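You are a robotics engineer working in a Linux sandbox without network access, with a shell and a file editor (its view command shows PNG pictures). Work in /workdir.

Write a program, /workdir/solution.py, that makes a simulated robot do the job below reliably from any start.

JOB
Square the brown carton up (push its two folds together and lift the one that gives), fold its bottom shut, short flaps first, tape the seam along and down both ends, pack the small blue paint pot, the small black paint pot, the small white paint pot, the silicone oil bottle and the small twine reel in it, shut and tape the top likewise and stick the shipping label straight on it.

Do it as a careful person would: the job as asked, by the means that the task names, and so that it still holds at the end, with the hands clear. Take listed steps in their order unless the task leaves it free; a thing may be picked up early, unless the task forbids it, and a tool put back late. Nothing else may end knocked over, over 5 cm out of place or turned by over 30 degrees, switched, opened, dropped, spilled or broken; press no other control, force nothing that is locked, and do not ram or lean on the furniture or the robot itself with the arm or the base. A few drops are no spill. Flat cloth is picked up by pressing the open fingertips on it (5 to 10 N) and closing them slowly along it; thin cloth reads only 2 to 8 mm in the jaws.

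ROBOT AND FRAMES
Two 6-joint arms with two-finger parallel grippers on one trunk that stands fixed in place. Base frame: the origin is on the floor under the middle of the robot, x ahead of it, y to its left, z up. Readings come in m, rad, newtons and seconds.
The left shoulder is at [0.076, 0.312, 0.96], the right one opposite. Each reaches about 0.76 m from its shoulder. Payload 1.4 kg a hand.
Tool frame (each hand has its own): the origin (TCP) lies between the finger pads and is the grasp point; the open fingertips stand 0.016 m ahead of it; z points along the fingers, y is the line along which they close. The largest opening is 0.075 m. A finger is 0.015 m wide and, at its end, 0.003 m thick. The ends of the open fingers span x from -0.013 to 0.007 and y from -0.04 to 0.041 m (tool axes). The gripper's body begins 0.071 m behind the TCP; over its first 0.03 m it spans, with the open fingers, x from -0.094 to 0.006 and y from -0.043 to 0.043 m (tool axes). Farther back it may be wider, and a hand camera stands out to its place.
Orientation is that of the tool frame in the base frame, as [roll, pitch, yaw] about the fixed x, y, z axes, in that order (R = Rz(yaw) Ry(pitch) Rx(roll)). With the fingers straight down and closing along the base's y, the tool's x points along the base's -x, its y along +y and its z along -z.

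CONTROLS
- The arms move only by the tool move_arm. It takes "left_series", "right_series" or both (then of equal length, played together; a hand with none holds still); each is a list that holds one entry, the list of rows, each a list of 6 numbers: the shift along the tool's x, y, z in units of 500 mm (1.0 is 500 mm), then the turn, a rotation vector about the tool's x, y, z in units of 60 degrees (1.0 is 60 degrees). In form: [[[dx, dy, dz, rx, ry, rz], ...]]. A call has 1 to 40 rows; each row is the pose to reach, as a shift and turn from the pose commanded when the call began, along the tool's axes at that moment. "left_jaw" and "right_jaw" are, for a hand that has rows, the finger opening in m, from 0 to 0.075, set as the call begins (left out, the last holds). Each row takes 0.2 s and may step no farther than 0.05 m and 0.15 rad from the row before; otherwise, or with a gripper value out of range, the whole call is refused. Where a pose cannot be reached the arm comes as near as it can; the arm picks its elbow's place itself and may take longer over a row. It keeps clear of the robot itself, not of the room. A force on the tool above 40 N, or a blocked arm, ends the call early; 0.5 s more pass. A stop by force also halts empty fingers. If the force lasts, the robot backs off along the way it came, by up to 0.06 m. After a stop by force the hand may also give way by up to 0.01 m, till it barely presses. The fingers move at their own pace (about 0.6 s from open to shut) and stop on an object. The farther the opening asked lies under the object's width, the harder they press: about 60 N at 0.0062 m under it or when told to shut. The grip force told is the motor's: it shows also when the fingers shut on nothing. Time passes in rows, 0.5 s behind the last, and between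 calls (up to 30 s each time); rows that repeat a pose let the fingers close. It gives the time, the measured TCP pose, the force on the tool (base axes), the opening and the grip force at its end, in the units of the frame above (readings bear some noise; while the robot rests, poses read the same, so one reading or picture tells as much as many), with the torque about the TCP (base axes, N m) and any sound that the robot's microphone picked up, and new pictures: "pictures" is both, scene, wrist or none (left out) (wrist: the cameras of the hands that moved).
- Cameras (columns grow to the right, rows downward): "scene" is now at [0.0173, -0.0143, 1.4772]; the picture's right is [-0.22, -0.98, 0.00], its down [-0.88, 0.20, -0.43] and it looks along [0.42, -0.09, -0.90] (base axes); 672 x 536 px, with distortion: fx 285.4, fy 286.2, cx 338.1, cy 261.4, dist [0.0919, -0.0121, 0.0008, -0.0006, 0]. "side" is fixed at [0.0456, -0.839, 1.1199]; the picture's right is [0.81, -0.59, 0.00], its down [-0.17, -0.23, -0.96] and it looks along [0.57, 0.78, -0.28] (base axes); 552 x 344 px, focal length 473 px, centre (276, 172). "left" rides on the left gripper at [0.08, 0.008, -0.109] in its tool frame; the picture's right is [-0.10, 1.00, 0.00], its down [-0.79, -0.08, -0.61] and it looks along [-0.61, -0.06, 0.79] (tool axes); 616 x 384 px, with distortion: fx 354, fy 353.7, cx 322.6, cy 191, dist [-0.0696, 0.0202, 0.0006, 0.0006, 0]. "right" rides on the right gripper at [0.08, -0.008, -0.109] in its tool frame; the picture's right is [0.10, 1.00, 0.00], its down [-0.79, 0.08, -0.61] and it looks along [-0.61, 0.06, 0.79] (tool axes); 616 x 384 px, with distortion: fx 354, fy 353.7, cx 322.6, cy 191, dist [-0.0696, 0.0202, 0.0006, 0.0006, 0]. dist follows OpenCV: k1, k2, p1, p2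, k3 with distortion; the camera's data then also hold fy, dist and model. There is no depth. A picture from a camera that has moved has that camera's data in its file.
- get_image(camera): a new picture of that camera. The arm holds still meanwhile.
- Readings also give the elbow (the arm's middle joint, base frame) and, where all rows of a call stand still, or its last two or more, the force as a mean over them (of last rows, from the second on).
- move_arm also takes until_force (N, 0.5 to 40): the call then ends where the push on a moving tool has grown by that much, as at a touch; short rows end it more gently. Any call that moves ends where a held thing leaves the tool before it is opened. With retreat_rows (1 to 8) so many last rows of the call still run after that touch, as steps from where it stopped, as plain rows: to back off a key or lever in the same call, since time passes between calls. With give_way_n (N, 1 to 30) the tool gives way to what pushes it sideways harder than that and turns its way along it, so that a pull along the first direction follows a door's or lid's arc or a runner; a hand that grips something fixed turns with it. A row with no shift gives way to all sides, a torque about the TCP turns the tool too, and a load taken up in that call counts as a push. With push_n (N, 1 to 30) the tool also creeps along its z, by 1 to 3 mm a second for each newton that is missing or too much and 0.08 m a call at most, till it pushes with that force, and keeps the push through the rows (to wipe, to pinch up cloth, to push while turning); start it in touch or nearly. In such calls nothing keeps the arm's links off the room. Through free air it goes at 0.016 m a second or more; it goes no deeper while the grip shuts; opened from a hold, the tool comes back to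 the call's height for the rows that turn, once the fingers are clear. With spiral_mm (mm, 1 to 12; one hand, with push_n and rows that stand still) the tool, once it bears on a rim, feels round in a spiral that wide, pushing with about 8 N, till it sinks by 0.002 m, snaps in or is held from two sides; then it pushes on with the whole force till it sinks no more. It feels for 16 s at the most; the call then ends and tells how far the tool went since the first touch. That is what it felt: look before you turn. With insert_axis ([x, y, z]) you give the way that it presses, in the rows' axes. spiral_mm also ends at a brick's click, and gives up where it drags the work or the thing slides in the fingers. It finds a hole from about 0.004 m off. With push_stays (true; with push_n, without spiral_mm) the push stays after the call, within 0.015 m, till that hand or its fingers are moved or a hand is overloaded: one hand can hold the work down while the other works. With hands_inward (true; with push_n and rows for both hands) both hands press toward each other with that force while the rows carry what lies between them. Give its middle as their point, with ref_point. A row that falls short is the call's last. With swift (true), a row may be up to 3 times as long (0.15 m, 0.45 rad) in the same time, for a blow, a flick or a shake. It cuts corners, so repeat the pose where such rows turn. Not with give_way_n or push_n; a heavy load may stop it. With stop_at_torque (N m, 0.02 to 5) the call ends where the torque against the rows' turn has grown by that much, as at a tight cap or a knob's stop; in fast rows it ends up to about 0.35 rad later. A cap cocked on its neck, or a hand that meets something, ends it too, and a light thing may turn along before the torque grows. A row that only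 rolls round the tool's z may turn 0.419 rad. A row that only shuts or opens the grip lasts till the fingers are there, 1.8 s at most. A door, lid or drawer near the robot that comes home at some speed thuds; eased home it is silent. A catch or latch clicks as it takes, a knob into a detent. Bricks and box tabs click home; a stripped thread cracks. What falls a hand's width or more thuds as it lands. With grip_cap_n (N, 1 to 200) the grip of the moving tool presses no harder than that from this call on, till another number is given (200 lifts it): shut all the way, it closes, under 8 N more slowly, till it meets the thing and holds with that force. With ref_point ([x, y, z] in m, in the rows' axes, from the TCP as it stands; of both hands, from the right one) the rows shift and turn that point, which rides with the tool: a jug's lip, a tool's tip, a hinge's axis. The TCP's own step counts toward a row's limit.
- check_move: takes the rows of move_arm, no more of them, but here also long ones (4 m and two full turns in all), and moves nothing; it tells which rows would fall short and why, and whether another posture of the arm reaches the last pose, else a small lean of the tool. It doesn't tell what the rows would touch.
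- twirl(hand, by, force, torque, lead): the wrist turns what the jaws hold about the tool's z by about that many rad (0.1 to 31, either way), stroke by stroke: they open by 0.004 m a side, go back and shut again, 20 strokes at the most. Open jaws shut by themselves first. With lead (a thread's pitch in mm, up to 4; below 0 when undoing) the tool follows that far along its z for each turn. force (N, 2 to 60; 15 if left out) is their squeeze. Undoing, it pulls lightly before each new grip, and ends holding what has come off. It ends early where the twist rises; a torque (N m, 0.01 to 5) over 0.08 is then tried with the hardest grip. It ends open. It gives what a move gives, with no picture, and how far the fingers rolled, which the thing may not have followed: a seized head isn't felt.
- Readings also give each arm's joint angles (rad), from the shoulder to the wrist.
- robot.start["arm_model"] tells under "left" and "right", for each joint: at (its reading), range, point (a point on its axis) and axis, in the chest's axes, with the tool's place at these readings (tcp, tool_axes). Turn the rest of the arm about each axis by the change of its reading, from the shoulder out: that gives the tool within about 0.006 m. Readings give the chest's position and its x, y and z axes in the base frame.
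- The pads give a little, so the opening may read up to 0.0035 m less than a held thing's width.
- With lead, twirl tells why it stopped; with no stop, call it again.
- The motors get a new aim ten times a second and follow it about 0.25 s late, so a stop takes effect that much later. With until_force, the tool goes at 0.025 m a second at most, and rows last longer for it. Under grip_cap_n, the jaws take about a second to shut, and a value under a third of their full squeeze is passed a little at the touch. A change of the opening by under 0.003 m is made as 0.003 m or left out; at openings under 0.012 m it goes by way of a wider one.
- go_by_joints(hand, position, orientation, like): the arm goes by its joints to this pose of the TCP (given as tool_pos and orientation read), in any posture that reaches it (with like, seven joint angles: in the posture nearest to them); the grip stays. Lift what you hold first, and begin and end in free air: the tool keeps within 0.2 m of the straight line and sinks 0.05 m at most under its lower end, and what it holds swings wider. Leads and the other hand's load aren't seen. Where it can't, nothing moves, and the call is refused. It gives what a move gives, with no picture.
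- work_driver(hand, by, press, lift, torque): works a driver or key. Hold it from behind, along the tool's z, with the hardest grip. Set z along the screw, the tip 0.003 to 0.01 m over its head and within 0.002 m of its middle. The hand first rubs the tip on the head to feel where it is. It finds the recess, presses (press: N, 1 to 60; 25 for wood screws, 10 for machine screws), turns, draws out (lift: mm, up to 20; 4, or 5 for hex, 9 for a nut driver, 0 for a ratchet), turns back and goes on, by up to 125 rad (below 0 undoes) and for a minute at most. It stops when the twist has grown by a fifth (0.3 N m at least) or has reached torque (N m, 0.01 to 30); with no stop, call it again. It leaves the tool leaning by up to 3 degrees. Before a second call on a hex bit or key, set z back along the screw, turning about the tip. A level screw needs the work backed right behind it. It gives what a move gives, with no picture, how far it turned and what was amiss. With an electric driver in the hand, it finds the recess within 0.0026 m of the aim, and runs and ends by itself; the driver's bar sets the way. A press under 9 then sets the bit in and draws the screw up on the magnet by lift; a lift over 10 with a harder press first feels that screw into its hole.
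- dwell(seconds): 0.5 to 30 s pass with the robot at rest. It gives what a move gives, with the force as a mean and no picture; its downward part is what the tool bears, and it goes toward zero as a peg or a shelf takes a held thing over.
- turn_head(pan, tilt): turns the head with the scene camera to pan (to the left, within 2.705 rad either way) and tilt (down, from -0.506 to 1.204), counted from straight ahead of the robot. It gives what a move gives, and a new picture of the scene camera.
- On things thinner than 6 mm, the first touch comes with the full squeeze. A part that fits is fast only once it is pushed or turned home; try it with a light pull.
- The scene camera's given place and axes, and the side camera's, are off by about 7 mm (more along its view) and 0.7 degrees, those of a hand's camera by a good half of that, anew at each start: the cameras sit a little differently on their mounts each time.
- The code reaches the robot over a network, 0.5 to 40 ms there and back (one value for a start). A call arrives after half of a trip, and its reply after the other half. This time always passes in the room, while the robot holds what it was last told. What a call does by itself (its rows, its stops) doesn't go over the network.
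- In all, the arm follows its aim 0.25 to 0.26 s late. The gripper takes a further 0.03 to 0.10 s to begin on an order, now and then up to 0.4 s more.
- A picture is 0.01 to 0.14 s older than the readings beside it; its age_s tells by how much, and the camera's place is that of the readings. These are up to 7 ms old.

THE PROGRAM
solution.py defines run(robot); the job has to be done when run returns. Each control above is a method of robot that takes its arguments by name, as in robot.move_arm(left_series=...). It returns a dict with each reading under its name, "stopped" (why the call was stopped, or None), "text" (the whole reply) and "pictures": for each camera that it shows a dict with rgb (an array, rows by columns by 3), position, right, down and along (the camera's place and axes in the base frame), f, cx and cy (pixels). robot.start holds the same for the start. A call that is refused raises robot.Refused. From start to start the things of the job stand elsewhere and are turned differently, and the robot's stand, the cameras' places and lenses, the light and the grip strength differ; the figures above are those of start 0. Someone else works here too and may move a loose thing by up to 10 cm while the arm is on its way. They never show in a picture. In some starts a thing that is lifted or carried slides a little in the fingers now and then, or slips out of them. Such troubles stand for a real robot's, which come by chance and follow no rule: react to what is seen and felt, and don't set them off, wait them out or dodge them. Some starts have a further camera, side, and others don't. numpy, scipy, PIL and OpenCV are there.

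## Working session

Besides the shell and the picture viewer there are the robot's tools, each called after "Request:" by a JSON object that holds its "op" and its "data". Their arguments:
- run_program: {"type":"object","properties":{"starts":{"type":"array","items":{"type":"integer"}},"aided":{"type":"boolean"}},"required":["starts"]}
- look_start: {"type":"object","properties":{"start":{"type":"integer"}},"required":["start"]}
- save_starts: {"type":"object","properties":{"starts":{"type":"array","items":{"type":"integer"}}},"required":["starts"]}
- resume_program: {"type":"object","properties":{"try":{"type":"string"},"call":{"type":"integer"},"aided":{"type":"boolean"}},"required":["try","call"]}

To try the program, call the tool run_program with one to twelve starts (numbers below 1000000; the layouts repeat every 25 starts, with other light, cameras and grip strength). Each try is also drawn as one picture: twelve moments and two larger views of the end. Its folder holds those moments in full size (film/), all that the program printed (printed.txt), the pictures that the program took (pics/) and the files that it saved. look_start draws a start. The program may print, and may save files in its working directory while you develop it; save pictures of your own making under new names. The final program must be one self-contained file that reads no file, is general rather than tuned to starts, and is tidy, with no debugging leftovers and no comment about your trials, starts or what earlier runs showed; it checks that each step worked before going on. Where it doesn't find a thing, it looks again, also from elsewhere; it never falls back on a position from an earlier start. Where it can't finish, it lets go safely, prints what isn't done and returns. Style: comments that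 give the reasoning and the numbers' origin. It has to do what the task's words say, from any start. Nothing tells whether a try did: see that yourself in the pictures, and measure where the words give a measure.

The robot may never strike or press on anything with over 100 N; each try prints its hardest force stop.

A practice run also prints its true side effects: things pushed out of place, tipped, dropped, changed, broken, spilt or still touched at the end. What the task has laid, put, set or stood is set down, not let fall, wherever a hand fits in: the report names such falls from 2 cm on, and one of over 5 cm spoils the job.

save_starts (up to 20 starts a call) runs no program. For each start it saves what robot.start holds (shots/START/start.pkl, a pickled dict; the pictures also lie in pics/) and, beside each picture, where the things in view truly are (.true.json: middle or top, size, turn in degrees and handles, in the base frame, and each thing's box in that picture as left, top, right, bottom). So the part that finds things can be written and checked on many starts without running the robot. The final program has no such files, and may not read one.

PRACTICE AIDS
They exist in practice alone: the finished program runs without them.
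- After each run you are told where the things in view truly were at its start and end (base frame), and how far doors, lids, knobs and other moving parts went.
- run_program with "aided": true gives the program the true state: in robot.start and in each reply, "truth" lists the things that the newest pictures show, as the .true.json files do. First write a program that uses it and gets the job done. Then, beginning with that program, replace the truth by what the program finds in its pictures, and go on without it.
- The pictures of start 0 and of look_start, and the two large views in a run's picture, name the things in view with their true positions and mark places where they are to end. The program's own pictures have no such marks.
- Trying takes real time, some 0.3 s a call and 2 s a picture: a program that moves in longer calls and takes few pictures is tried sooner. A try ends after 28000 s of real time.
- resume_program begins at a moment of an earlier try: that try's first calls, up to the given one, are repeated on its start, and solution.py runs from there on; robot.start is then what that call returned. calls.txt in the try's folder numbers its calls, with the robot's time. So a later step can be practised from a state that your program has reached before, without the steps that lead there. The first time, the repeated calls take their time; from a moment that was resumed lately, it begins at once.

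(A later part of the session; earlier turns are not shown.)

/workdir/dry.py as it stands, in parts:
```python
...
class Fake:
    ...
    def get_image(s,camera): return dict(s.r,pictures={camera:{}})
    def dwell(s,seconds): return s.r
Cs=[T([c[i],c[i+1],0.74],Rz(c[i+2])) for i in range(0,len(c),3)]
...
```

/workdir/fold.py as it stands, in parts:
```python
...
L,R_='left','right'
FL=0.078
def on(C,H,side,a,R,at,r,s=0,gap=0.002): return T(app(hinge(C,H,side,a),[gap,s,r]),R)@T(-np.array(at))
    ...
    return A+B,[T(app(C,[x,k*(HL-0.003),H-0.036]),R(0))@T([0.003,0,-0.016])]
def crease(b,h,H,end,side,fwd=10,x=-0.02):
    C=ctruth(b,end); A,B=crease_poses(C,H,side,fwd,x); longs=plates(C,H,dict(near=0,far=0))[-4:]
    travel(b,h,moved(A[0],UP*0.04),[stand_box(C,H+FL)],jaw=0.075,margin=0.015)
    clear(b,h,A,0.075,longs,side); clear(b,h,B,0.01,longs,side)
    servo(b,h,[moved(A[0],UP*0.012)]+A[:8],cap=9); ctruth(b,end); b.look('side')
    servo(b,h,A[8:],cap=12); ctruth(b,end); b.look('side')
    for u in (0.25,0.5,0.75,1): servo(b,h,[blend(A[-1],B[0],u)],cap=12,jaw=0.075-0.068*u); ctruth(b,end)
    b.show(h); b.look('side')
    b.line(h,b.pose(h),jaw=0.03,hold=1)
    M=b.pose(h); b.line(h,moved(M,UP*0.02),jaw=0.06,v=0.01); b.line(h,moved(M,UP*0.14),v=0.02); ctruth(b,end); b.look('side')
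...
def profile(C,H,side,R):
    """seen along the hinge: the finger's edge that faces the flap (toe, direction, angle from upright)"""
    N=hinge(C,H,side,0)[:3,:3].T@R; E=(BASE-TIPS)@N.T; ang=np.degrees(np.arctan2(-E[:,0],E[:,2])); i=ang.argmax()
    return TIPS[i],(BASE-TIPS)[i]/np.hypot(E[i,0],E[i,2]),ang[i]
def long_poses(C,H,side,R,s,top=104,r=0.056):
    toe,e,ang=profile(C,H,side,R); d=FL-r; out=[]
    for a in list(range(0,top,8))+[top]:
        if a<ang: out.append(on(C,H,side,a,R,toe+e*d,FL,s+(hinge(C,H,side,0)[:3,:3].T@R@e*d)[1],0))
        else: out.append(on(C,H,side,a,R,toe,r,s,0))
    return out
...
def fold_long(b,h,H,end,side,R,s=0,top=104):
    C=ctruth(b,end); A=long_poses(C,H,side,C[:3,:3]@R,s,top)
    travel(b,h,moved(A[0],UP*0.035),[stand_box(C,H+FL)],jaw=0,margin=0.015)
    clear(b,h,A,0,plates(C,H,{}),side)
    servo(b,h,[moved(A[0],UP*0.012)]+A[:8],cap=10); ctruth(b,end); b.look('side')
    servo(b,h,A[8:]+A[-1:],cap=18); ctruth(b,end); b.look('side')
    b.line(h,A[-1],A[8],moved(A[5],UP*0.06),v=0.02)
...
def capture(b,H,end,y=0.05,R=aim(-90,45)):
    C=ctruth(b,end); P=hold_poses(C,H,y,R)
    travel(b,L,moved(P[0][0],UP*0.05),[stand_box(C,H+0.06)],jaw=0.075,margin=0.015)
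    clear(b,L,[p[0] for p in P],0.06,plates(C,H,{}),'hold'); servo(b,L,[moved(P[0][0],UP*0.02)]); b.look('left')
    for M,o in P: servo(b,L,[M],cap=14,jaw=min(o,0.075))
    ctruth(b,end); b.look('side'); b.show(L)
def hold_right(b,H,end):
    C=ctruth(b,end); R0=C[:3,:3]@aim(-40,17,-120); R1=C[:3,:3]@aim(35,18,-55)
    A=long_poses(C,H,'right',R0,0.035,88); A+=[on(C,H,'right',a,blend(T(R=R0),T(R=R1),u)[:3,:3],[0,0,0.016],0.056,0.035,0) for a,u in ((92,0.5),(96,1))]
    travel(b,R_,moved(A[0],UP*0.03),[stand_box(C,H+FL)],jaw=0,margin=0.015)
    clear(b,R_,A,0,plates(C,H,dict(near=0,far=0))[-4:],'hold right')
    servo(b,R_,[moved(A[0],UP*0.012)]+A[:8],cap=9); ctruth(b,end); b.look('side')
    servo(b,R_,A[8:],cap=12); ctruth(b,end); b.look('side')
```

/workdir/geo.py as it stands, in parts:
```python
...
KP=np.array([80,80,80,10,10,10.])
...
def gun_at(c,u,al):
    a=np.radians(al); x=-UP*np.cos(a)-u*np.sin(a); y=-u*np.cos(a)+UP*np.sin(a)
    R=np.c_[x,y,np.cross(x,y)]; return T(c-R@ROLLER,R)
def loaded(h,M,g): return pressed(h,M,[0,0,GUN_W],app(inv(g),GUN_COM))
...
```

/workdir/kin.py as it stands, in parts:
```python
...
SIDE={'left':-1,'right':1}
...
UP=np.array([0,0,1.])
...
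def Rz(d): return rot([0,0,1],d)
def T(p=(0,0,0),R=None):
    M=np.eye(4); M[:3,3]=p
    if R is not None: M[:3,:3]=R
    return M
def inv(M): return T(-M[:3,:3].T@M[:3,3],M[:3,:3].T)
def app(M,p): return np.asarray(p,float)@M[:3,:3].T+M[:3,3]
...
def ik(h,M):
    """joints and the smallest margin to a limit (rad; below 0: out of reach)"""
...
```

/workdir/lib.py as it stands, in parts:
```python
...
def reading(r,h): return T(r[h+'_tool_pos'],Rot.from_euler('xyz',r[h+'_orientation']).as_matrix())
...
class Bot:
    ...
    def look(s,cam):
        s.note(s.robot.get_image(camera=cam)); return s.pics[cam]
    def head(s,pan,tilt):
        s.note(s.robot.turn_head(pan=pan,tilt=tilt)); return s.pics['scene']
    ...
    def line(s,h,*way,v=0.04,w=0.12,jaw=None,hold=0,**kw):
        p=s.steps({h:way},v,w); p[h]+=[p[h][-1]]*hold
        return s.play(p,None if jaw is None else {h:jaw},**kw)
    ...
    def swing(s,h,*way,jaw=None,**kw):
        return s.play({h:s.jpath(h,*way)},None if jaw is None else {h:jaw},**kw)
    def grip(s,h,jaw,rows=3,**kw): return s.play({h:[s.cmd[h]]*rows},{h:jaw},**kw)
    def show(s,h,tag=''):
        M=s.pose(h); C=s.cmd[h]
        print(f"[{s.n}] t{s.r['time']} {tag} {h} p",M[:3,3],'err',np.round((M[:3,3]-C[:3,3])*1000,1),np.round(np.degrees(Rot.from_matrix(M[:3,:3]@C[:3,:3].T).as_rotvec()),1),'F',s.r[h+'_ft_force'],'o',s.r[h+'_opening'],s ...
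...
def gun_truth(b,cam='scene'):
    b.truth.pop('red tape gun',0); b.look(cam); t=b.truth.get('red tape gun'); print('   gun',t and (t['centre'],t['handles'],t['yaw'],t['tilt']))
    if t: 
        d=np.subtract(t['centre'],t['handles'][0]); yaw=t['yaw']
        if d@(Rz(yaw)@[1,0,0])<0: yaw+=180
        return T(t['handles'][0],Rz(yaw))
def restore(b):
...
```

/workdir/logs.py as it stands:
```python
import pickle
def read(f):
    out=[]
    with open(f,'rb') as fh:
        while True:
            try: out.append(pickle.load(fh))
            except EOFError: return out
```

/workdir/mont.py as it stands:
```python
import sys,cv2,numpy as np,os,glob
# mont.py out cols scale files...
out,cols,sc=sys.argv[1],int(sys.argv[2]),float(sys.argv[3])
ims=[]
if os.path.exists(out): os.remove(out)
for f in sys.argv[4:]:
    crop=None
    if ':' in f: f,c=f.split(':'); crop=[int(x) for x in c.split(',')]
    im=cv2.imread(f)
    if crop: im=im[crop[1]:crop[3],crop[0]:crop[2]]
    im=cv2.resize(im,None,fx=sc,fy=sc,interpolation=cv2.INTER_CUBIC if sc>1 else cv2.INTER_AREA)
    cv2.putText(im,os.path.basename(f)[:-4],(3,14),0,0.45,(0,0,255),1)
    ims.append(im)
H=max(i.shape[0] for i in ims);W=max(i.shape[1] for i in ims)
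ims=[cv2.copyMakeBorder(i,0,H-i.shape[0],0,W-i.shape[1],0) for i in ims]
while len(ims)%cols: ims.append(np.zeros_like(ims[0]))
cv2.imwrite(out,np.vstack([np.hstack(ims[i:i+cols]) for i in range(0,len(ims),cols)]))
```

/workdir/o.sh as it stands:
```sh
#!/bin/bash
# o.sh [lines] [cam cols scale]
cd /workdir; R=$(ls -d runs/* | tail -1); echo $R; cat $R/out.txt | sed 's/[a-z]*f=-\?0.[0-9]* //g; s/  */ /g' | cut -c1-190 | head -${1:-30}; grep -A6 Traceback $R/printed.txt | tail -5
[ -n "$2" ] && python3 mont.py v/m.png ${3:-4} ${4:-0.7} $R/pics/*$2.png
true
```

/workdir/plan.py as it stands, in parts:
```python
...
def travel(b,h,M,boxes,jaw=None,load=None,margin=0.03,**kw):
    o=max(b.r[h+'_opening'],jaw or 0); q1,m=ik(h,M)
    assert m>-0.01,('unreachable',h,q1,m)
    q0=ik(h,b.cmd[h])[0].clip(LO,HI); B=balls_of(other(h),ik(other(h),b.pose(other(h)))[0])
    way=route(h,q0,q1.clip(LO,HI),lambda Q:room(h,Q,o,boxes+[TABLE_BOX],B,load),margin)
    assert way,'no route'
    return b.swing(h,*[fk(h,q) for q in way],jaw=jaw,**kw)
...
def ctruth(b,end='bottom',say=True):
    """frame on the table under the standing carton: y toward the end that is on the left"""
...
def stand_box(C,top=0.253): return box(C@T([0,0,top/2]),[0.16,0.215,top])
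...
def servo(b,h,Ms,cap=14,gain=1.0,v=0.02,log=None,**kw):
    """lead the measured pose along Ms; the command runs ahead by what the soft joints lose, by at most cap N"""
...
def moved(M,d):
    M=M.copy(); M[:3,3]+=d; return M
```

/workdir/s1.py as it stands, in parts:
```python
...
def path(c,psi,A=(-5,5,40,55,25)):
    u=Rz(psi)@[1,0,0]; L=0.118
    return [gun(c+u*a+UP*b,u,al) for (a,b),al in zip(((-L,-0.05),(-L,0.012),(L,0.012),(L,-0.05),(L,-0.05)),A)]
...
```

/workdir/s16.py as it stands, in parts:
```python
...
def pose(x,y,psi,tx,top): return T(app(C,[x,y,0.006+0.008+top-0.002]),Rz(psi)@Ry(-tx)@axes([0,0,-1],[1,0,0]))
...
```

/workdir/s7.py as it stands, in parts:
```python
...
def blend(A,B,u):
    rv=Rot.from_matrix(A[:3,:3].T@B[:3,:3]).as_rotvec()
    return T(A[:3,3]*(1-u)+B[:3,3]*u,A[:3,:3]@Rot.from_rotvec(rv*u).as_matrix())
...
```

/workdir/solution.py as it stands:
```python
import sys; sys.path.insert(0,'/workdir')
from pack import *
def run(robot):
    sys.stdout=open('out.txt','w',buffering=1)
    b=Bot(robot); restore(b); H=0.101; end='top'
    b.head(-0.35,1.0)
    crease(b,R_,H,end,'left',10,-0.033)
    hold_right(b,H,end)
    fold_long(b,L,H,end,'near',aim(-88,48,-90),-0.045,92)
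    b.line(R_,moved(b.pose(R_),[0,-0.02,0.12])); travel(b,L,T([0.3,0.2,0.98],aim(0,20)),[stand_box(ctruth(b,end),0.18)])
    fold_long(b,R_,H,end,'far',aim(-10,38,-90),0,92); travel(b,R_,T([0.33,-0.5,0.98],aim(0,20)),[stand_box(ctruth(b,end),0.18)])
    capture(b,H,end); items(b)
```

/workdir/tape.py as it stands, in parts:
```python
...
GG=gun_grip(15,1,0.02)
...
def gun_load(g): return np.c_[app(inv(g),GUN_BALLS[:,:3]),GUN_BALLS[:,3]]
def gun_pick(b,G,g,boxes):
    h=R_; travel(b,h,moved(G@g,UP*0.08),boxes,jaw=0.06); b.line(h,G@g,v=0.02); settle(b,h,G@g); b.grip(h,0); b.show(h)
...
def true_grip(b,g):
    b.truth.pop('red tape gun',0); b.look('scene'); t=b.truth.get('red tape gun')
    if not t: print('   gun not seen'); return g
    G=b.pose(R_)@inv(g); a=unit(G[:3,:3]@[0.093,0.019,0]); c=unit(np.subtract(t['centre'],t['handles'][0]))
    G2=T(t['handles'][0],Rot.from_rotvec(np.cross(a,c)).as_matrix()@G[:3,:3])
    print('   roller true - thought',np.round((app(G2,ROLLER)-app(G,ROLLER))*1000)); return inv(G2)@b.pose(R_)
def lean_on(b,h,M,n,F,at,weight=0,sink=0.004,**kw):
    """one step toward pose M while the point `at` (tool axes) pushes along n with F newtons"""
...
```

```bash
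cd /workdir; for r in 041 044 045; do echo "## $r"; tail -n +5 runs/${r}_start15/solution.py; done; cat s14.py; sed 's/[a-z]*f=-\?0.[0-9]* //g; s/  */ /g' runs/045_start15/out.txt | cut -c1-130 | head -40
```

```text
## 041
    b=Bot(robot); restore(b); H=0.177; h='right'
    C=T([0.422,-0.196,0.74],Rz(20)); boxes=[stand_box(C,H)]
    G=T([0.329,-0.699,0.769],Rz(-1)); g=gun_grip(15,0); gun_pick(b,G,g,boxes)
    G2=T([0.35,-0.66,0.769],Rz(28))
    b.line(h,loaded(h,moved(G@g,UP*0.04),g),loaded(h,moved(G2@g,UP*0.04),g),G2@g,v=0.02)
    b.grip(h,0.07); b.line(h,moved(G2@g,UP*0.08)); b.head(-0.5,1.0)
    travel(b,h,moved(G2@GG,UP*0.1),boxes,jaw=0.06); G3=gun_truth(b,'right'); G2=G2 if G3 is None else G3
    gun_pick(b,G2,GG,boxes); b.line(h,loaded(h,moved(G2@GG,UP*0.12),GG),v=0.02); b.head(-0.3,1.0)
    u=C[:3,1]; A=lambda y,z,al:gun_at(app(C,[0,y,z]),u,al)@GG
    print([round(ik(h,A(*p))[1],2) for p in ((-0.16,H-0.05,-5),(-0.118,H,5),(0.118,H+0.012,40),(0.118,H-0.05,55))])
    travel(b,h,loaded(h,A(-0.16,H-0.05,0),GG),boxes,load=gun_load(GG),margin=0.02); servo(b,h,[A(-0.16,H-0.05,0)]*2,cap=12); roller(b,C)
    gun_truth(b); print(app(b.pose(h)@inv(GG),[[0.093,0.019,0],[0,0,0]])); b.look('side'); b.look('left')
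    for n,v in b.truth.items():
        if 'tape' in n: print(n,v)
## 044
    b=Bot(robot); restore(b); H=0.177; h='right'
    C=T([0.421,-0.194,0.74],Rz(19)); g=true_grip(b,GG); at=app(inv(g),ROLLER)
    u=C[:3,1]; A=lambda y,z,al:gun_at(app(C,[0,y,z]),u,al)@g; b.push={h:u*9}
    def go(n,F,*ps):
        for p in ps: f=lean_on(b,h,A(*p),n,F,at,GUN_W,sink=0.02)
        roller(b,C,g,(F,round(float(f),1))); 
    go(u,5,(-0.118,H-0.015,0)); go(u,2,(-0.118,H-0.005,0)); g=true_grip(b,g); at=app(inv(g),ROLLER)
    def free(*ps): servo(b,h,[A(*p) for p in ps],cap=14,v=0.01); roller(b,C,g,ps[-1]); b.push={}
    free((-0.118,H+0.005,2),(-0.112,H+0.016,5),(-0.1,H+0.018,8)); ctruth(b); b.look('side')
    free((-0.085,H+0.018,10),(-0.07,H+0.018,12),(-0.055,H+0.018,14)); ctruth(b); b.look('side'); g=true_grip(b,g); at=app(inv(g),ROLLER)
    go(-UP,3,(-0.045,H+0.015,15),(-0.035,H+0.015,16)); ctruth(b); b.look('side')
    go(-UP,6,(-0.025,H+0.015,17),(-0.015,H+0.015,18)); ctruth(b); b.look('side'); g=true_grip(b,g)
    print([(n,v) for n,v in b.truth.items() if 'tape' in n and 'gun' not in n])
## 045
    b=Bot(robot); restore(b); H=0.177; h='right'
    C=T([0.421,-0.194,0.74],Rz(19)); g=true_grip(b,GG); at=app(inv(g),ROLLER)
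    u=C[:3,1]; A=lambda y,z,al:gun_at(app(C,[0,y,z]),u,al)@g; b.push={h:-UP*6}
    def go(n,F,*ps):
        for p in ps: f=lean_on(b,h,A(*p),n,F,at,GUN_W,sink=0.02)
        roller(b,C,g,(F,round(float(f),1))); 
    def free(*ps): servo(b,h,[A(*p) for p in ps],cap=14,v=0.01); roller(b,C,g,ps[-1]); b.push={}
    M=b.pose(L); b.line(L,M,moved(M,[0,0.05,0.04]),v=0.02); b.swing(L,T([0.5,0.28,0.97],aim(-50,65))); ctruth(b); b.look('side')
    go(-UP,4,(0,H+0.015,20),(0.015,H+0.015,22),(0.03,H+0.015,25))
    go(-UP,2,(0.045,H+0.015,28),(0.06,H+0.015,31)); ctruth(b); b.look('side')
    go(-UP,4,(0.075,H+0.015,35),(0.09,H+0.015,40),(0.1,H+0.015,44)); C=ctruth(b); b.look('side'); g=true_grip(b,g); at=app(inv(g),ROLLER)
    go(-UP,1,(0.105,H+0.015,48))
    free((0.115,H+0.012,52),(0.122,H,55),(0.122,H-0.015,55),(0.121,H-0.03,55),(0.12,H-0.045,55),(0.119,H-0.06,55),(0.119,H-0.075,55)); ctruth(b); b.look('side'); b.look('left')
    for al in (45,35,25,15): free((0.125+(45-al)*0.0005,H-0.075,al)); ctruth(b); b.look('left')
    free((0.16,H-0.06,15),(0.18,H+0.02,15)); ctruth(b); b.look('left'); b.look('side')
import s13
from s13 import *
s13.OPT=list(itertools.product((-0.06,),(-0.07,-0.04,-0.01),range(-55,1,11),(70,80),(-90,-45,45,90,112)))
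def p1(C,H): return max(min(iks('left',[T(app(C,[0,0.07,H+z]),C[:3,:3]@aim(-90+d,t))@T(-HEEL) for z in (0,0.07)])[1]) for t in (45,55,62) for d in (0,15,25))
for cx,cy in ((0.40,-0.26),(0.44,-0.235),(0.48,-0.205),(0.5,-0.23),(0.44,-0.2),(0.52,-0.17)):
    print((cx,cy))
    for yaw in (-12,-4,4,12):
        C=T([cx,cy,0.74],Rz(yaw)); print(f'  {yaw:3d} p1 {min(p1(C,H) for H in (0.177,0.101)):.2f}',end='')
        for be in (10,22,34):
            o=[phase3(C,H,be) for H in (0.177,0.101)]
            print(f' | b{be} m{min(x[0] for x in o):.2f} '+'/'.join(f"{x[1]*1000:.0f}" if x[1]>-0.5 else '--' for x in o),end='')
        print(' ',o[0][2])
restored from /workdir/runs/044_start15/log.pkl
 roller true - thought [-35. 12. -1.]
 C [ 0.421 -0.194 0.916] 19 bb=90.3 fb=89.4 lb=90.0 rb=90.0
 roller (4, -0.7) [ -1. 27. 194.] al 25 F [-0.6, -0.8, 2.4] 
 roller (2, 1.6) [ 3. 65. 194.] al 30 F [-0.8, -1.0, -0.8] 
 C [ 0.421 -0.194 0.92 ] 19 bb=90.2 fb=89.4 lb=90.0 lw=87.5
 roller (4, 3.9) [ 3. 105. 193.] al 43 F [0.1, -1.7, 1.3] 
 C [ 0.421 -0.194 0.92 ] 19 bb=90.2 fb=89.4 lb=90.0 lw=87.5
 roller true - thought [-8. -4. 0.]
 roller (1, 3.5) [ 2. 112. 194.] al 47 F [-0.3, -0.9, -2.0] 
 r off [1. 0. 1.] F [-0.1, -0.4, -3.2]
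 roller (0.119, 0.102, 55) [ 2. 119. 102.] al 55 F [-0.1, -0.4, -3.2] 
 C [ 0.421 -0.196 0.92 ] 19 bb=90.2 fb=89.4 lb=90.0 lw=87.5
 r off [ 1. 2. -11.] F [0.1, 2.3, -4.7]
 roller (0.125, 0.102, 45) [ -2. 121. 95.] al 47 F [0.1, 2.3, -4.7] 
 C [ 0.421 -0.197 0.92 ] 19 bb=90.2 fb=89.4 lb=90.0 lw=87.5
 r off [-1. -1. -1.] F [0.3, 2.0, -3.5]
 roller (0.13, 0.102, 35) [ -3. 127. 102.] al 36 F [0.3, 2.0, -3.5] 
 C [ 0.422 -0.2 0.92 ] 19 bb=90.2 fb=89.4 lb=90.0 lw=87.5
 r off [-1. -1. 1.] F [1.0, 1.7, -3.5]
 roller (0.135, 0.102, 25) [ -1. 132. 104.] al 26 F [1.0, 1.7, -3.5] 
 C [ 0.426 -0.21 0.92 ] 20 bb=90.1 fb=89.4 lb=90.0 lw=87.5
 r off [-0. -0. -2.] F [0.8, 1.8, -3.1]
 roller (0.14, 0.102, 15) [ -1. 136. 100.] al 16 F [0.8, 1.8, -3.1] 
 C [ 0.432 -0.227 0.92 ] 20 bb=90.1 fb=89.4 lb=90.0 lw=87.5
 r off [ 1. -1. 1.] F [-0.8, -0.8, -5.8]
 roller (0.18, 0.19699999999999998, 15) [ -1. 180. 198.] al 15 F [-0.8, -0.8, -5.8] 
 C [ 0.432 -0.229 0.92 ] 20 bb=90.1 fb=89.4 lb=90.0 lw=87.5
```

```bash
cd /workdir; python3 - <<'E'
s=open('fold.py').read()
s=s.replace("def crease(b,h,H,end,side,fwd=10,x=-0.02):","def crease(b,h,H,end,side,fwd=10,x=-0.02,goal=None):")
s=s.replace("    b.show(h); b.look('side')\n    b.line(h,b.pose(h),jaw=0.03,hold=1)","""    if goal is not None:
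        b.grip(h,0.0,grip_cap_n=15); C=ctruth(b,end); g=inv(C)@b.pose(h); servo(b,h,[blend(C,goal,u)@g for u in (0.3,0.6,1,1)],cap=6); ctruth(b,end); b.grip(h,0.0,grip_cap_n=200)
    b.show(h); b.look('side')
    b.line(h,b.pose(h),jaw=0.03,hold=1)""")
s+='''
def fold_far(b,H,end):
    C=ctruth(b,end); R0=C[:3,:3]@aim(-10,38,-90); R1=C[:3,:3]@aim(-10,20,-90)
    A=long_poses(C,H,'far',R0,0,56); toe=profile(C,H,'far',R0)[0]; A+=[on(C,H,'far',a,blend(T(R=R0),T(R=R1),(a-56)/36)[:3,:3],toe,0.05,0,0) for a in (65,74,83,92,92)]
    travel(b,R_,moved(A[0],UP*0.035),[stand_box(C,H+FL)],jaw=0,margin=0.015)
    servo(b,R_,[moved(A[0],UP*0.012)]+A[:8],cap=10); ctruth(b,end)
    servo(b,R_,A[8:],cap=18); ctruth(b,end); b.look('side')
    b.line(R_,A[-1],A[8],moved(A[5],UP*0.06),v=0.02)
'''
open('fold.py','w').write(s)
E
cat >> tape.py <<'E'
RR=0.012
def seam(H,drop=0.058,step=0.01,wide=0.012):
    """roller centre (y,z), push direction (y,z), gun lean"""
    out=[]; a=HL+RR; top=H+0.003+RR
    for z in np.arange(H-drop,H-wide,step): out.append((-a,z,0))
    for t in (15,30,45,60,75): out.append((-HL-RR*np.cos(np.radians(t))+wide*max(t-45,0)/45,H+0.003+RR*np.sin(np.radians(t))-wide*max(45-t,0)/45,t))
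    for y in np.arange(-HL+wide,0.001,step*1.3): out.append((y,top,90))
    out+=[(-y,z,180-t) for y,z,t in out[::-1] if y<-0.003]
    return [(y,z,t,np.interp(t,[0,90],[0,8]) if t<90 else np.interp(t,[90,180],[42,52]) if t>90 else np.interp(y,[-0.09,0,0.09],[8,20,42])) for y,z,t in out]
def tape_run(b,C,g,path,F,off,tag=''):
    at=app(inv(g),ROLLER); u=C[:3,1]
    for y,z,t,al in path:
        n=u*np.cos(np.radians(t))-UP*np.sin(np.radians(t))
        f=lean_on(b,R_,gun_at(app(C,[0,y,z]+off),u,al)@g,n,F,at,GUN_W,sink=0.02)
        p=app(inv(C),app(b.pose(R_),at))-[0,y,z]
        print(f'({t:.0f} {f:.1f}',*np.round(p*1000).astype(int),end=') ')
    print(); return p
E
cat > solution.py <<'E'
import sys; sys.path.insert(0,'/workdir')
from pack import *
def run(robot):
    sys.stdout=open('out.txt','w',buffering=1)
    b=Bot(robot); restore(b); H=0.101; end='top'; h=R_
    b.head(-0.35,1.0)
    crease(b,R_,H,end,'left',10,-0.033,T([0.47,-0.225,0.74],Rz(4)))
    hold_right(b,H,end)
    fold_long(b,L,H,end,'near',aim(-80,52,-90),-0.045,92)
    b.line(R_,moved(b.pose(R_),[0,-0.02,0.12])); travel(b,L,T([0.3,0.2,0.98],aim(0,20)),[stand_box(ctruth(b,end),0.18)])
    fold_far(b,H,end); C=ctruth(b,end); boxes=[stand_box(C,0.18)]; travel(b,R_,T([0.33,-0.5,0.98],aim(0,20)),boxes)
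    capture(b,H,end,0.06,aim(-78,52))
    G=gun_truth(b); print([round(ik(h,moved(G@GG,UP*z))[1],2) for z in (0,0.08)])
    gun_pick(b,G,GG,boxes); b.line(h,loaded(h,moved(G@GG,UP*0.12),GG),v=0.02)
    C=ctruth(b,end); u=C[:3,1]; A=lambda y,z,al,g:gun_at(app(C,[0,y,z]),u,al)@g
    travel(b,h,loaded(h,A(-0.16,H+0.01,0,GG),GG),[stand_box(C,H)],load=gun_load(GG),margin=0.02); servo(b,h,[A(-0.16,H+0.01,0,GG)]*2,cap=12); g=true_grip(b,GG)
    servo(b,h,[A(-0.15,H+0.01,0,g)]*2,cap=12); g=true_grip(b,g); b.look('left'); b.look('right'); b.look('side')
E
sed -i 's/    def dwell/    def turn_head(s,**a): return dict(s.r,pictures={"scene":{}})\n    def dwell/' dry.py
```

```text
(no output)
```

Request:
{"op": "resume_program", "data": {"try": "runs/048_start15", "call": 604, "aided": true}}

```text
start 15: the program crashed; ended at 702 s after 128 calls; force stops 0; side effects: pk carton back top is still touched; pk carton front top is still touched; picture: runs/050_start15/film.png
truly, at the start (base frame, m): brown carton middle [0.475, -0.122, 0.742], turned -90.0 degrees; small blue paint pot middle [0.383, 0.095, 0.776], turned 95.0 degrees; brown carton inside top [0.43, -0.122, 0.821], turned -90.0 degrees; small black paint pot middle [0.366, 0.171, 0.776], turned 103.0 degrees; small white paint pot middle [0.349, 0.247, 0.776], turned 111.0 degrees; silicone oil bottle middle [0.454, 0.144, 0.783], turned 103.0 degrees; small twine reel middle [0.434, 0.232, 0.772], turned -77.0 degrees; shipping label middle [0.589, 0.14, 0.815], turned -90.0 degrees; brown carton left bottom flap middle [0.389, -0.094, 0.748], turned to 0.0 degrees (shut 90.0, open 0.0); brown carton front bottom flap middle [0.385, -0.122, 0.742], turned to 0.0 degrees (shut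 90.0, open 0.0); brown carton left wall middle [0.475, -0.094, 0.748], turned to 2.0 degrees (shut 90.0, open 0.0); brown carton back bottom flap middle [0.385, -0.277, 0.751], turned to 0.0 degrees (shut 90.0, open 0.0); brown carton right bottom flap middle [0.389, -0.305, 0.744], turned to -0.0 degrees (shut 90.0, open 0.0); brown carton back wall middle [0.475, -0.277, 0.751], turned to 178.0 degrees (shut 90.0, open 0.0); brown carton right wall middle [0.475, -0.305, 0.744], turned to 2.0 degrees (shut 90.0, open 0.0); brown carton left top flap middle [0.561, -0.094, 0.748], turned to 0.0 degrees (shut 90.0, open 0.0)
truly, at the end (base frame, m): brown carton middle [0.542, -0.211, 0.792], turned -85.0 degrees; small blue paint pot middle [0.512, -0.298, 0.777], turned 54.0 degrees; small black paint pot middle [0.427, -0.309, 0.778], turned 66.0 degrees; small white paint pot middle [0.501, -0.222, 0.773], turned 59.0 degrees; silicone oil bottle middle [0.469, -0.273, 0.785], turned 67.0 degrees; shipping label middle [0.589, 0.14, 0.815], turned -90.0 degrees; brown carton left top flap middle [0.458, -0.153, 0.831], turned to 102.6 degrees (shut 90.0, open 0.0); brown carton left wall middle [0.453, -0.115, 0.793], turned to 87.5 degrees (shut 90.0, open 0.0); brown carton front top flap middle [0.503, -0.214, 0.843], turned to 90.3 degrees (shut 90.0, open 0.0); brown carton back top flap middle [0.424, -0.228, 0.845], turned to 88.6 degrees (shut 90.0, open 0.0); brown carton back wall middle [0.384, -0.232, 0.793], turned to 92.5 degrees (shut 90.0, open 0.0); brown carton right top flap middle [0.468, -0.289, 0.84], turned to 90.0 degrees (shut 90.0, open 0.0); brown carton right wall middle [0.473, -0.328, 0.793], turned to 87.5 degrees (shut 90.0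, open 0.0); red tape gun middle [0.428, -0.556, 0.769], turned 24.0 degrees; label feeder middle [0.615, 0.14, 0.777], turned -90.0 degrees; order board middle [0.407, 0.18, 0.743], turned 102.0 degrees
truly, parts that move: brown carton left bottom flap turns from 90 (shut) to 0 (open) degrees: 0 at the start, 0 to 89.7 on the way, 89.7 at the end; brown carton front bottom flap turns from 90 (shut) to 0 (open) degrees: 0 at the start, 0 to 89.4 on the way, 89.4 at the end; brown carton left wall turns from 90 (shut) to 0 (open) degrees: 2 at the start, 2 to 87.5 on the way, 87.5 at the end; brown carton back bottom flap turns from 90 (shut) to 0 (open) degrees: 0 at the start, 0 to 89.9 on the way, 89.6 at the end; brown carton right bottom flap turns from 90 (shut) to 0 (open) degrees: -0 at the start, -0 to 89.7 on the way, 89.7 at the end; brown carton back wall turns from 90 (shut) to 0 (open) degrees: 178 at the start, 92.5 to 178 on the way, 92.5 at the end; brown carton right wall turns from 90 (shut) to 0 (open) degrees: 2 at the start, 2 to 87.5 on the way, 87.5 at the end; brown carton left top flap turns from 90 (shut) to 0 (open) degrees: 0 at the start, 0 to 172 on the way, 102.6 at the end
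Traceback (most recent call last):
  File "solution.py", line 13, in run
    G=gun_truth(b); print([round(ik(h,moved(G@GG,UP*z))[1],2) for z in (0,0.08)])
                                            ~^~~
ValueError: matmul: Input operand 0 does not have enough dimensions (has 0, gufunc core with signature (n?,k),(k,m?)->(n?,m?) requires 1)
```

```bash
cd /workdir; ./o.sh 90 | sed 's/[bflr]b=[0-9.]* //g; s/[lr]w=[0-9.]*//g' | tail -n +14; R=$(ls -d runs/* | tail -1); tail -1 $R/calls.txt; python3 mont.py v/m.png 4 0.6 $(ls $R/pics/*.png | tail -4)
```

```text
 r off [ 3. 5. -1.] F [0.5, -0.2, 0.2]
 C [ 0.45 -0.172 0.844] -16 lt=148.1 
 r off [ 5. 7. -1.] F [-0.3, 0.6, 1.8]
 C [ 0.45 -0.177 0.844] -16 lt=172.0 
 C [ 0.45 -0.177 0.844] -16 lt=172.0 
 r off [ 1. -2. -0.] F [0.1, 2.2, 0.4]
 C [ 0.47 -0.228 0.843] 3 lt=172.0 
[29] t631.2 right p [ 0.415 -0.133 0.819] err [7.8 3.8 4.7] [ 0.6 -1.1 -1.4] F [2.2, 2.0, 1.6] o 0.0073 35.7 
 C [ 0.471 -0.228 0.84 ] 3 lt=102.8  
 C [ 0.471 -0.228 0.84 ] 3 lt=102.8  
 hold right: joints 0.54 card 12@11 other 477
 r off [ 4. 3. -6.] F [-0.1, -0.6, 3.9]
 C [ 0.471 -0.225 0.84 ] 3 lt=102.7 rt=52.5 
 r off [-1. 8. -3.] F [1.2, -0.6, 3.7]
 C [ 0.469 -0.221 0.84 ] 3 lt=102.7 rt=101.0  
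 C [ 0.469 -0.221 0.84 ] 3 lt=102.7 rt=101.0  
 near: joints 0.75 card 19@12 other 32
 l off [-16. -1. -3.] F [-3.4, 1.2, 6.3]
 C [ 0.469 -0.221 0.84 ] 3 bt=63.9 lt=102.6 rt=100.8  
 l off [ 5. -5. 14.] F [-0.4, 2.4, 12.1]
 C [ 0.472 -0.221 0.84 ] 2 bt=90.6 lt=102.6 rt=100.5  
 C [ 0.472 -0.221 0.84 ] 2 bt=50.4 lt=102.6 rt=88.8  
 C [ 0.472 -0.221 0.84 ] 2 bt=50.4 lt=102.6 rt=88.8  
 r off [-5. -3. -4.] F [2.6, 0.0, 5.7]
 C [ 0.462 -0.222 0.84 ] 6 bt=50.4 ft=56.2 lt=102.6 rt=88.8  
 r off [-3. -0. -1.] F [-0.1, -0.1, 5.5]
 C [ 0.463 -0.222 0.84 ] 6 bt=50.4 ft=89.0 lt=102.6 rt=89.6  
 C [ 0.463 -0.222 0.84 ] 5 bt=50.3 ft=46.2 lt=102.6 rt=88.7  
 C [ 0.463 -0.222 0.84 ] 5 bt=50.3 ft=46.2 lt=102.6 rt=88.7  
 hold: joints 0.62 card 23@5 other 283
 l off [ 4. -4. 9.] F [-0.3, 0.3, 0.4]
 l off [ 3. -6. 10.] F [-0.7, 0.4, 2.2]
 l off [ 3. -6. 13.] F [-0.4, -0.2, 2.9]
 l off [ 6. -6. 14.] F [0.8, 0.9, 4.7]
 l off [ 5. -7. 14.] F [0.0, 0.2, 7.7]
 l off [ 2. -7. 13.] F [0.3, -0.4, 8.9]
 l off [ 4. -7. 16.] F [-1.9, 1.4, 11.1]
 C [ 0.463 -0.222 0.84 ] 5 bt=88.6 ft=90.3 lt=102.6 rt=90.0  
[92] t702.0 left p [ 0.459 -0.161 0.873] err [ 33.2 -44.4 90.3] [-12.8 -11. -1.8] F [-1.9, 1.4, 11.1] o 0.0451 0.0 
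 gun None
  File "<frozen runpy>", line 88, in _run_code
  File "solution.py", line 13, in run
    G=gun_truth(b); print([round(ik(h,moved(G@GG,UP*z))[1],2) for z in (0,0.08)])
732 702.0 s get_image
```

View /workdir/v/m.png

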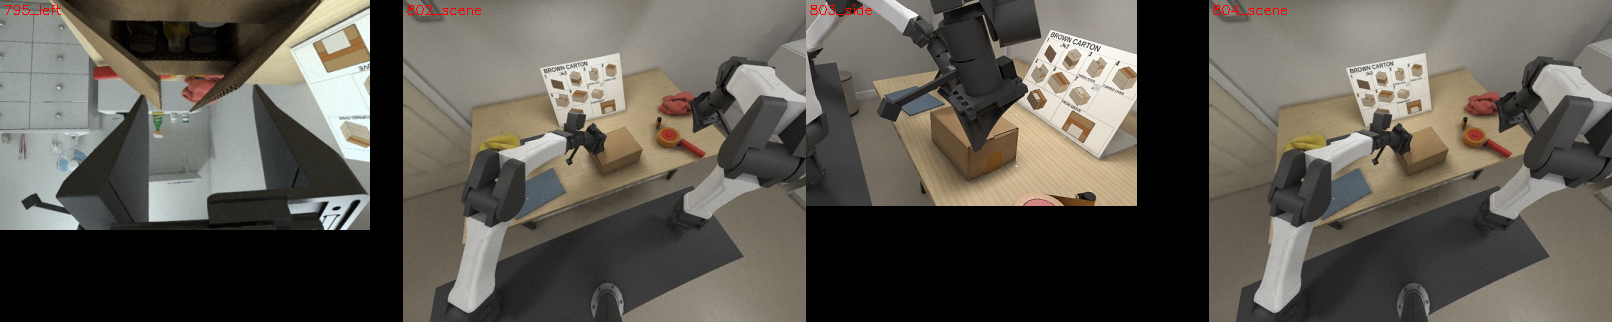

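```bash
cd /workdir; cat > solution.py <<'E'
import sys; sys.path.insert(0,'/workdir')
from pack import *
def run(robot):
    sys.stdout=open('out.txt','w',buffering=1)
    b=Bot(robot); restore(b); H=0.101; end='top'; h=R_
    C=T([0.463,-0.222,0.74],Rz(5)); boxes=[stand_box(C,H)]
    G=T([0.351,-0.611,0.769],Rz(24)); print([round(ik(h,moved(G@GG,UP*z))[1],2) for z in (0,0.08)])
    gun_pick(b,G,GG,boxes); b.line(h,loaded(h,moved(G@GG,UP*0.12),GG),v=0.02); b.head(-0.5,1.0)
    u=C[:3,1]; A=lambda y,z,al,g:gun_at(app(C,[0,y,z]),u,al)@g
    travel(b,h,loaded(h,A(-0.16,H+0.01,0,GG),GG),boxes,load=gun_load(GG),margin=0.02); servo(b,h,[A(-0.16,H+0.01,0,GG)]*2,cap=12); g=true_grip(b,GG)
    servo(b,h,[A(-0.15,H+0.02,0,g)]*2,cap=12); g=true_grip(b,g); b.look('left'); b.look('right'); b.look('side')
    P=seam(H); off=np.zeros(3); b.push={}
    servo(b,h,[A(-0.135,H-0.058,0,g)]*2,cap=12)
    tape_run(b,C,g,P[:1]*3,6,off); tape_run(b,C,g,P[1:5],6,off); ctruth(b,end); b.look('side'); tape_run(b,C,g,P[5:10],7,off); ctruth(b,end); b.look('side')
    g=true_grip(b,g); tape_run(b,C,g,P[10:17],6,off); ctruth(b,end); b.look('side'); b.look('left')
    M=b.pose(L); b.line(L,M,moved(M,[0,0.05,0.04]),v=0.02); b.swing(L,T([0.42,0.28,0.97],aim(-50,45))); C=ctruth(b,end); b.look('side')
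    g=true_grip(b,g); tape_run(b,C,g,P[17:-10],6,off); ctruth(b,end); b.look('side'); print(b.cmd[h],g)
    np.save('/workdir/g.npy',g)
E
```

```text
(no output)
```

Request:
{"op": "resume_program", "data": {"try": "runs/050_start15", "call": 732, "aided": true}}

```text
start 15: the program ran to its end; ended at 756 s after 60 calls; force stops 0; side effects: pk gun is still touched; picture: runs/051_start15/film.png
truly, at the start (base frame, m): brown carton middle [0.475, -0.122, 0.742], turned -90.0 degrees; small blue paint pot middle [0.383, 0.095, 0.776], turned 95.0 degrees; brown carton inside top [0.43, -0.122, 0.821], turned -90.0 degrees; small black paint pot middle [0.366, 0.171, 0.776], turned 103.0 degrees; small white paint pot middle [0.349, 0.247, 0.776], turned 111.0 degrees; silicone oil bottle middle [0.454, 0.144, 0.783], turned 103.0 degrees; small twine reel middle [0.434, 0.232, 0.772], turned -77.0 degrees; shipping label middle [0.589, 0.14, 0.815], turned -90.0 degrees; brown carton left bottom flap middle [0.389, -0.094, 0.748], turned to 0.0 degrees (shut 90.0, open 0.0); brown carton front bottom flap middle [0.385, -0.122, 0.742], turned to 0.0 degrees (shut 90.0, open 0.0); brown carton left wall middle [0.475, -0.094, 0.748], turned to 2.0 degrees (shut 90.0, open 0.0); brown carton back bottom flap middle [0.385, -0.277, 0.751], turned to 0.0 degrees (shut 90.0, open 0.0); brown carton right bottom flap middle [0.389, -0.305, 0.744], turned to -0.0 degrees (shut 90.0, open 0.0); brown carton back wall middle [0.475, -0.277, 0.751], turned to 178.0 degrees (shut 90.0, open 0.0); brown carton right wall middle [0.475, -0.305, 0.744], turned to 2.0 degrees (shut 90.0, open 0.0); brown carton left top flap middle [0.561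, -0.094, 0.748], turned to 0.0 degrees (shut 90.0, open 0.0)
truly, at the end (base frame, m): brown carton middle [0.538, -0.179, 0.792], turned -89.0 degrees; shipping label middle [0.589, 0.14, 0.815], turned -90.0 degrees; red tape gun middle [0.456, -0.022, 1.042], turned -86.0 degrees; order board middle [0.407, 0.18, 0.743], turned 102.0 degrees; brown carton left top flap middle [0.459, -0.115, 0.831], turned to 102.5 degrees (shut 90.0, open 0.0); label feeder middle [0.615, 0.14, 0.777], turned -90.0 degrees; brown carton front top flap middle [0.506, -0.18, 0.867], turned to 53.3 degrees (shut 90.0, open 0.0); brown carton left wall middle [0.457, -0.077, 0.793], turned to 87.5 degrees (shut 90.0, open 0.0); brown carton back top flap middle [0.41, -0.187, 0.868], turned to 51.1 degrees (shut 90.0, open 0.0); yellow towel middle [0.685, 0.336, 0.762], its own corners [[0.629, 0.38, 0.741], [0.591, 0.296, 0.768], [0.617, 0.269, 0.741], [0.825, 0.274, 0.743]], 28% lying open; brown carton right top flap middle [0.458, -0.251, 0.84], turned to 88.8 degrees (shut 90.0, open 0.0); brown carton back wall middle [0.379, -0.188, 0.793], turned to 92.5 degrees (shut 90.0, open 0.0); brown carton right wall middle [0.46, -0.29, 0.793], turned to 87.5 degrees (shut 90.0, open 0.0)
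truly, parts that move: brown carton left bottom flap turns from 90 (shut) to 0 (open) degrees: 0 at the start, 0 to 89.7 on the way, 89.7 at the end; brown carton front bottom flap turns from 90 (shut) to 0 (open) degrees: 0 at the start, 0 to 89.6 on the way, 89.6 at the end; brown carton left wall turns from 90 (shut) to 0 (open) degrees: 2 at the start, 2 to 87.5 on the way, 87.5 at the end; brown carton back bottom flap turns from 90 (shut) to 0 (open) degrees: 0 at the start, 0 to 89.9 on the way, 89.7 at the end; brown carton right bottom flap turns from 90 (shut) to 0 (open) degrees: -0 at the start, -0 to 89.7 on the way, 89.7 at the end; brown carton back wall turns from 90 (shut) to 0 (open) degrees: 178 at the start, 92.5 to 178 on the way, 92.5 at the end; brown carton right wall turns from 90 (shut) to 0 (open) degrees: 2 at the start, 2 to 87.5 on the way, 87.5 at the end; brown carton left top flap turns from 90 (shut) to 0 (open) degrees: 0 at the start, 0 to 172 on the way, 102.5 at the end
```

```bash
cd /workdir; R=$(ls -d runs/* | tail -1); cat $R/out.txt | sed 's/[bflr]b=[0-9.]* //g; s/[lr]w=[0-9.]*//g'; tail -1 $R/calls.txt; python3 mont.py v/m.png 4 0.6 $(ls $R/pics/*.png | grep -v scene)
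```

```text
restored from /workdir/runs/050_start15/log.pkl
[np.float64(0.3), np.float64(0.3)]
[4] t710.1  right p [ 0.369 -0.599  0.765] err [2.  3.5 5.9] [-0.2 -1.1 -0. ] F [-1.3, 1.4, 2.0] o 0.0218 50.9 
   r off [-0. -0.  1.] F [-0.4, -0.6, -4.3]
   roller true - thought [-5. 20.  3.]
   r off [1. 2. 1.] F [-1.5, 0.0, -4.8]
   roller true - thought [-2. -1.  0.]
   r off [ 0.  0. -2.] F [0.0, -1.2, -2.4]
(0 -0.4 -2 4 -2) (0 2.9 -9 44 -5) (0 6.7 -7 42 -5) 
(0 5.5 -11 42 -8) (0 2.1 -5 39 -3) (0 0.7 -1 32 0) (0 -2.1 -2 22 -1) 
   C [ 0.459 -0.184  0.839] 1 bt=88.6 ft=90.3 lt=102.5 rt=90.0  
(15 -2.6 -20 31 -23) (30 -2.2 -18 11 -25) (45 -3.3 -18 -1 -30) (60 -5.1 -17 -14 -28) (75 -3.4 -10 -26 -21) 
   C [ 0.459 -0.184  0.839] 1 bt=88.6 ft=90.3 lt=102.5 rt=90.0  
   roller true - thought [-2.  1.  1.]
(90 0.1 6 -38 -8) (90 1.9 3 -9 -10) (90 -5.4 3 -7 -6) (90 -4.5 7 6 1) (90 -3.9 4 9 6) (90 -2.4 7 8 9) (90 -2.5 9 10 14) 
   C [ 0.459 -0.184  0.839] 1 bt=88.6 ft=90.3 lt=102.5 rt=90.0  
   C [ 0.459 -0.183  0.839] 1 bt=51.1 ft=77.8 lt=102.5 rt=88.8  
   roller true - thought [-0.  1.  3.]
(90 -2.1 23 17 34) (90 -5.2 16 25 41) (90 -5.7 12 27 45) (90 -1.6 14 25 47) (90 -2.4 10 23 48) (90 -2.9 13 21 47) (90 -4.0 12 22 45) (90 -5.9 10 22 42) 
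   C [ 0.459 -0.183  0.839] 1 bt=51.1 ft=53.3 lt=102.5 rt=88.8  
[[-0.275  0.035  0.961  0.473]
 [-0.672  0.708 -0.218  0.029]
 [-0.687 -0.706 -0.171  1.098]
 [ 0.     0.     0.     1.   ]] [[ 0.95   0.086  0.301  0.024]
 [ 0.08  -0.996  0.032  0.003]
 [ 0.302 -0.007 -0.953 -0.018]
 [ 0.     0.     0.     1.   ]]
792 756.1 s get_image
```

View /workdir/v/m.png

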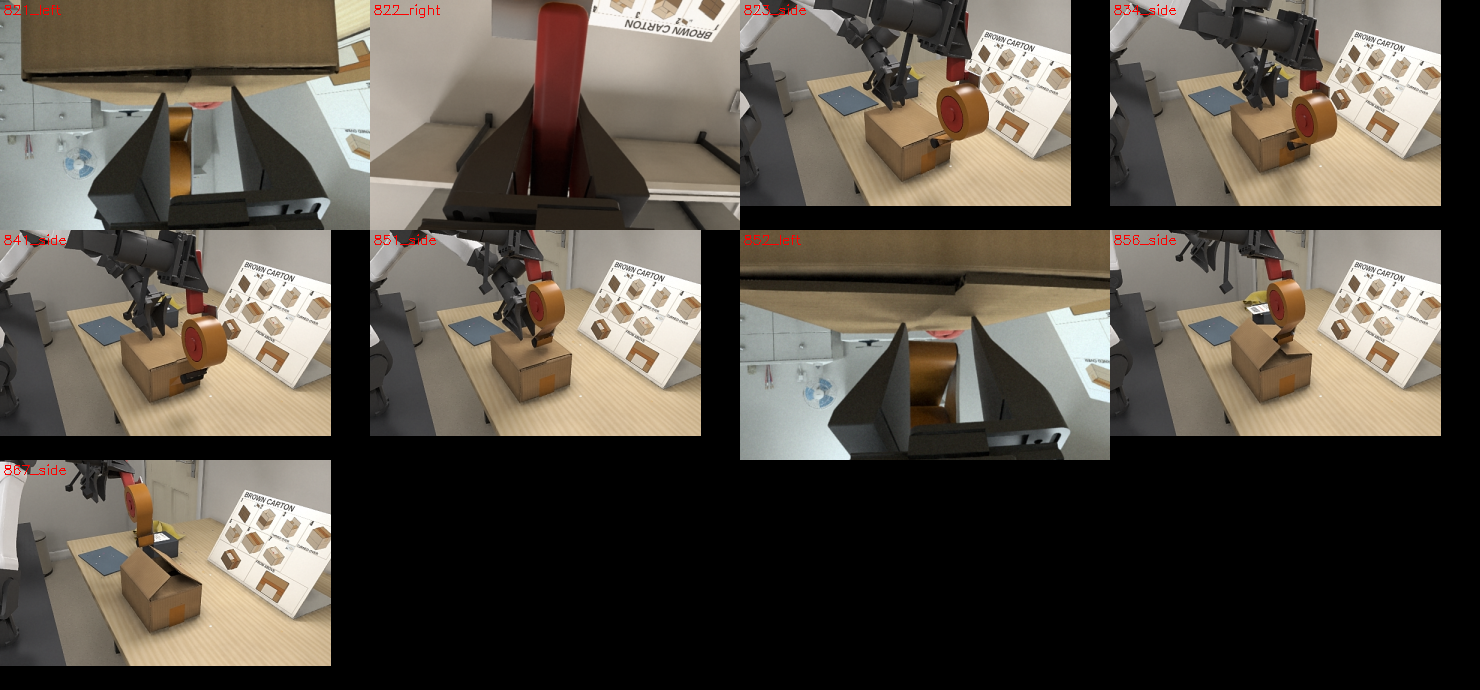

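```bash
cd /workdir; cat > fitf.py <<'E'
import logs,glob,sys
from plan import *
from lib import reading
np.set_printoptions(precision=3,suppress=True,linewidth=200)
for pat in sys.argv[1:]:
  for h in SIDE:
    D=[];S=[];Q=[];FF=[]
    for f in sorted(glob.glob(f'runs/*{pat}/log.pkl')):
        L=logs.read(f)
        for a,e in zip(L,L[1:]):
            r=e['r']
            if h not in e['moved'] or r['stopped'] or r[h+'_tool_pos'][2]<0.93 or np.linalg.norm(r[h+'_ft_force'])>2.5: continue
            qa=ik(h,reading(a['r'],h))[0]; q=ik(h,reading(r,h))[0]; qc,m=ik(h,e['cmd'][h])
            if m<0.02 or np.abs(qc-q).max()>0.08: continue
            D.append((qc-q)*KP); S.append(q-qa); Q.append(q)
    D,S,Q=map(np.array,(D,S,Q)); print(pat,h,len(D))
    if len(D)<10: continue
    for j in range(6):
        p=D[S[:,j]>0.03,j]; n=D[S[:,j]<-0.03,j]; z=D[np.abs(S[:,j])<0.02,j]
        print('  ',j,len(p),np.percentile(p,[15,50,85]) if len(p) else '',len(n),np.percentile(n,[15,50,85]) if len(n) else '',np.percentile(z,[15,50,85]) if len(z) else '')
E
python3 fitf.py start15 start6
```

```text
start15 left 46
   0 9 [0.014 0.33  0.845] 25 [-0.782 -0.417 -0.218] [-0.514 -0.251  0.448]
   1 11 [0.83  1.655 1.812] 20 [-2.723 -1.257 -0.207] [-0.009  1.417  1.855]
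   2 21 [0.272 0.803 2.652] 13 [-1.868 -0.89   0.771] [-1.347 -1.035  0.609]
   3 20 [-0.185  0.115  0.184] 18 [-0.242 -0.091  0.014] [-0.038 -0.013  0.008]
   4 9 [-0.253  0.017  0.08 ] 19 [-0.073 -0.048  0.044] [-0.089 -0.061  0.083]
   5 14 [0.009 0.071 0.239] 18 [-0.084 -0.051  0.015] [-0.058 -0.027  0.056]
start15 right 165
   0 44 [0.272 0.58  0.758] 50 [-0.51  -0.152  0.174] [-0.429  0.002  0.492]
   1 41 [0.251 1.153 2.787] 50 [-1.585 -0.95   1.016] [-1.163  0.315  1.553]
   2 58 [-0.187  0.683  1.476] 55 [-2.283 -0.557 -0.036] [-2.836 -0.047  1.144]
   3 54 [-0.017  0.084  0.155] 62 [-0.216 -0.048  0.03 ] [-0.16  -0.004  0.1  ]
   4 40 [0.023 0.075 0.133] 27 [-0.113 -0.038  0.048] [-0.087  0.     0.125]
   5 37 [-0.009  0.107  0.236] 43 [-0.173 -0.064  0.001] [-0.207 -0.003  0.073]
start6 left 0
start6 right 0
```

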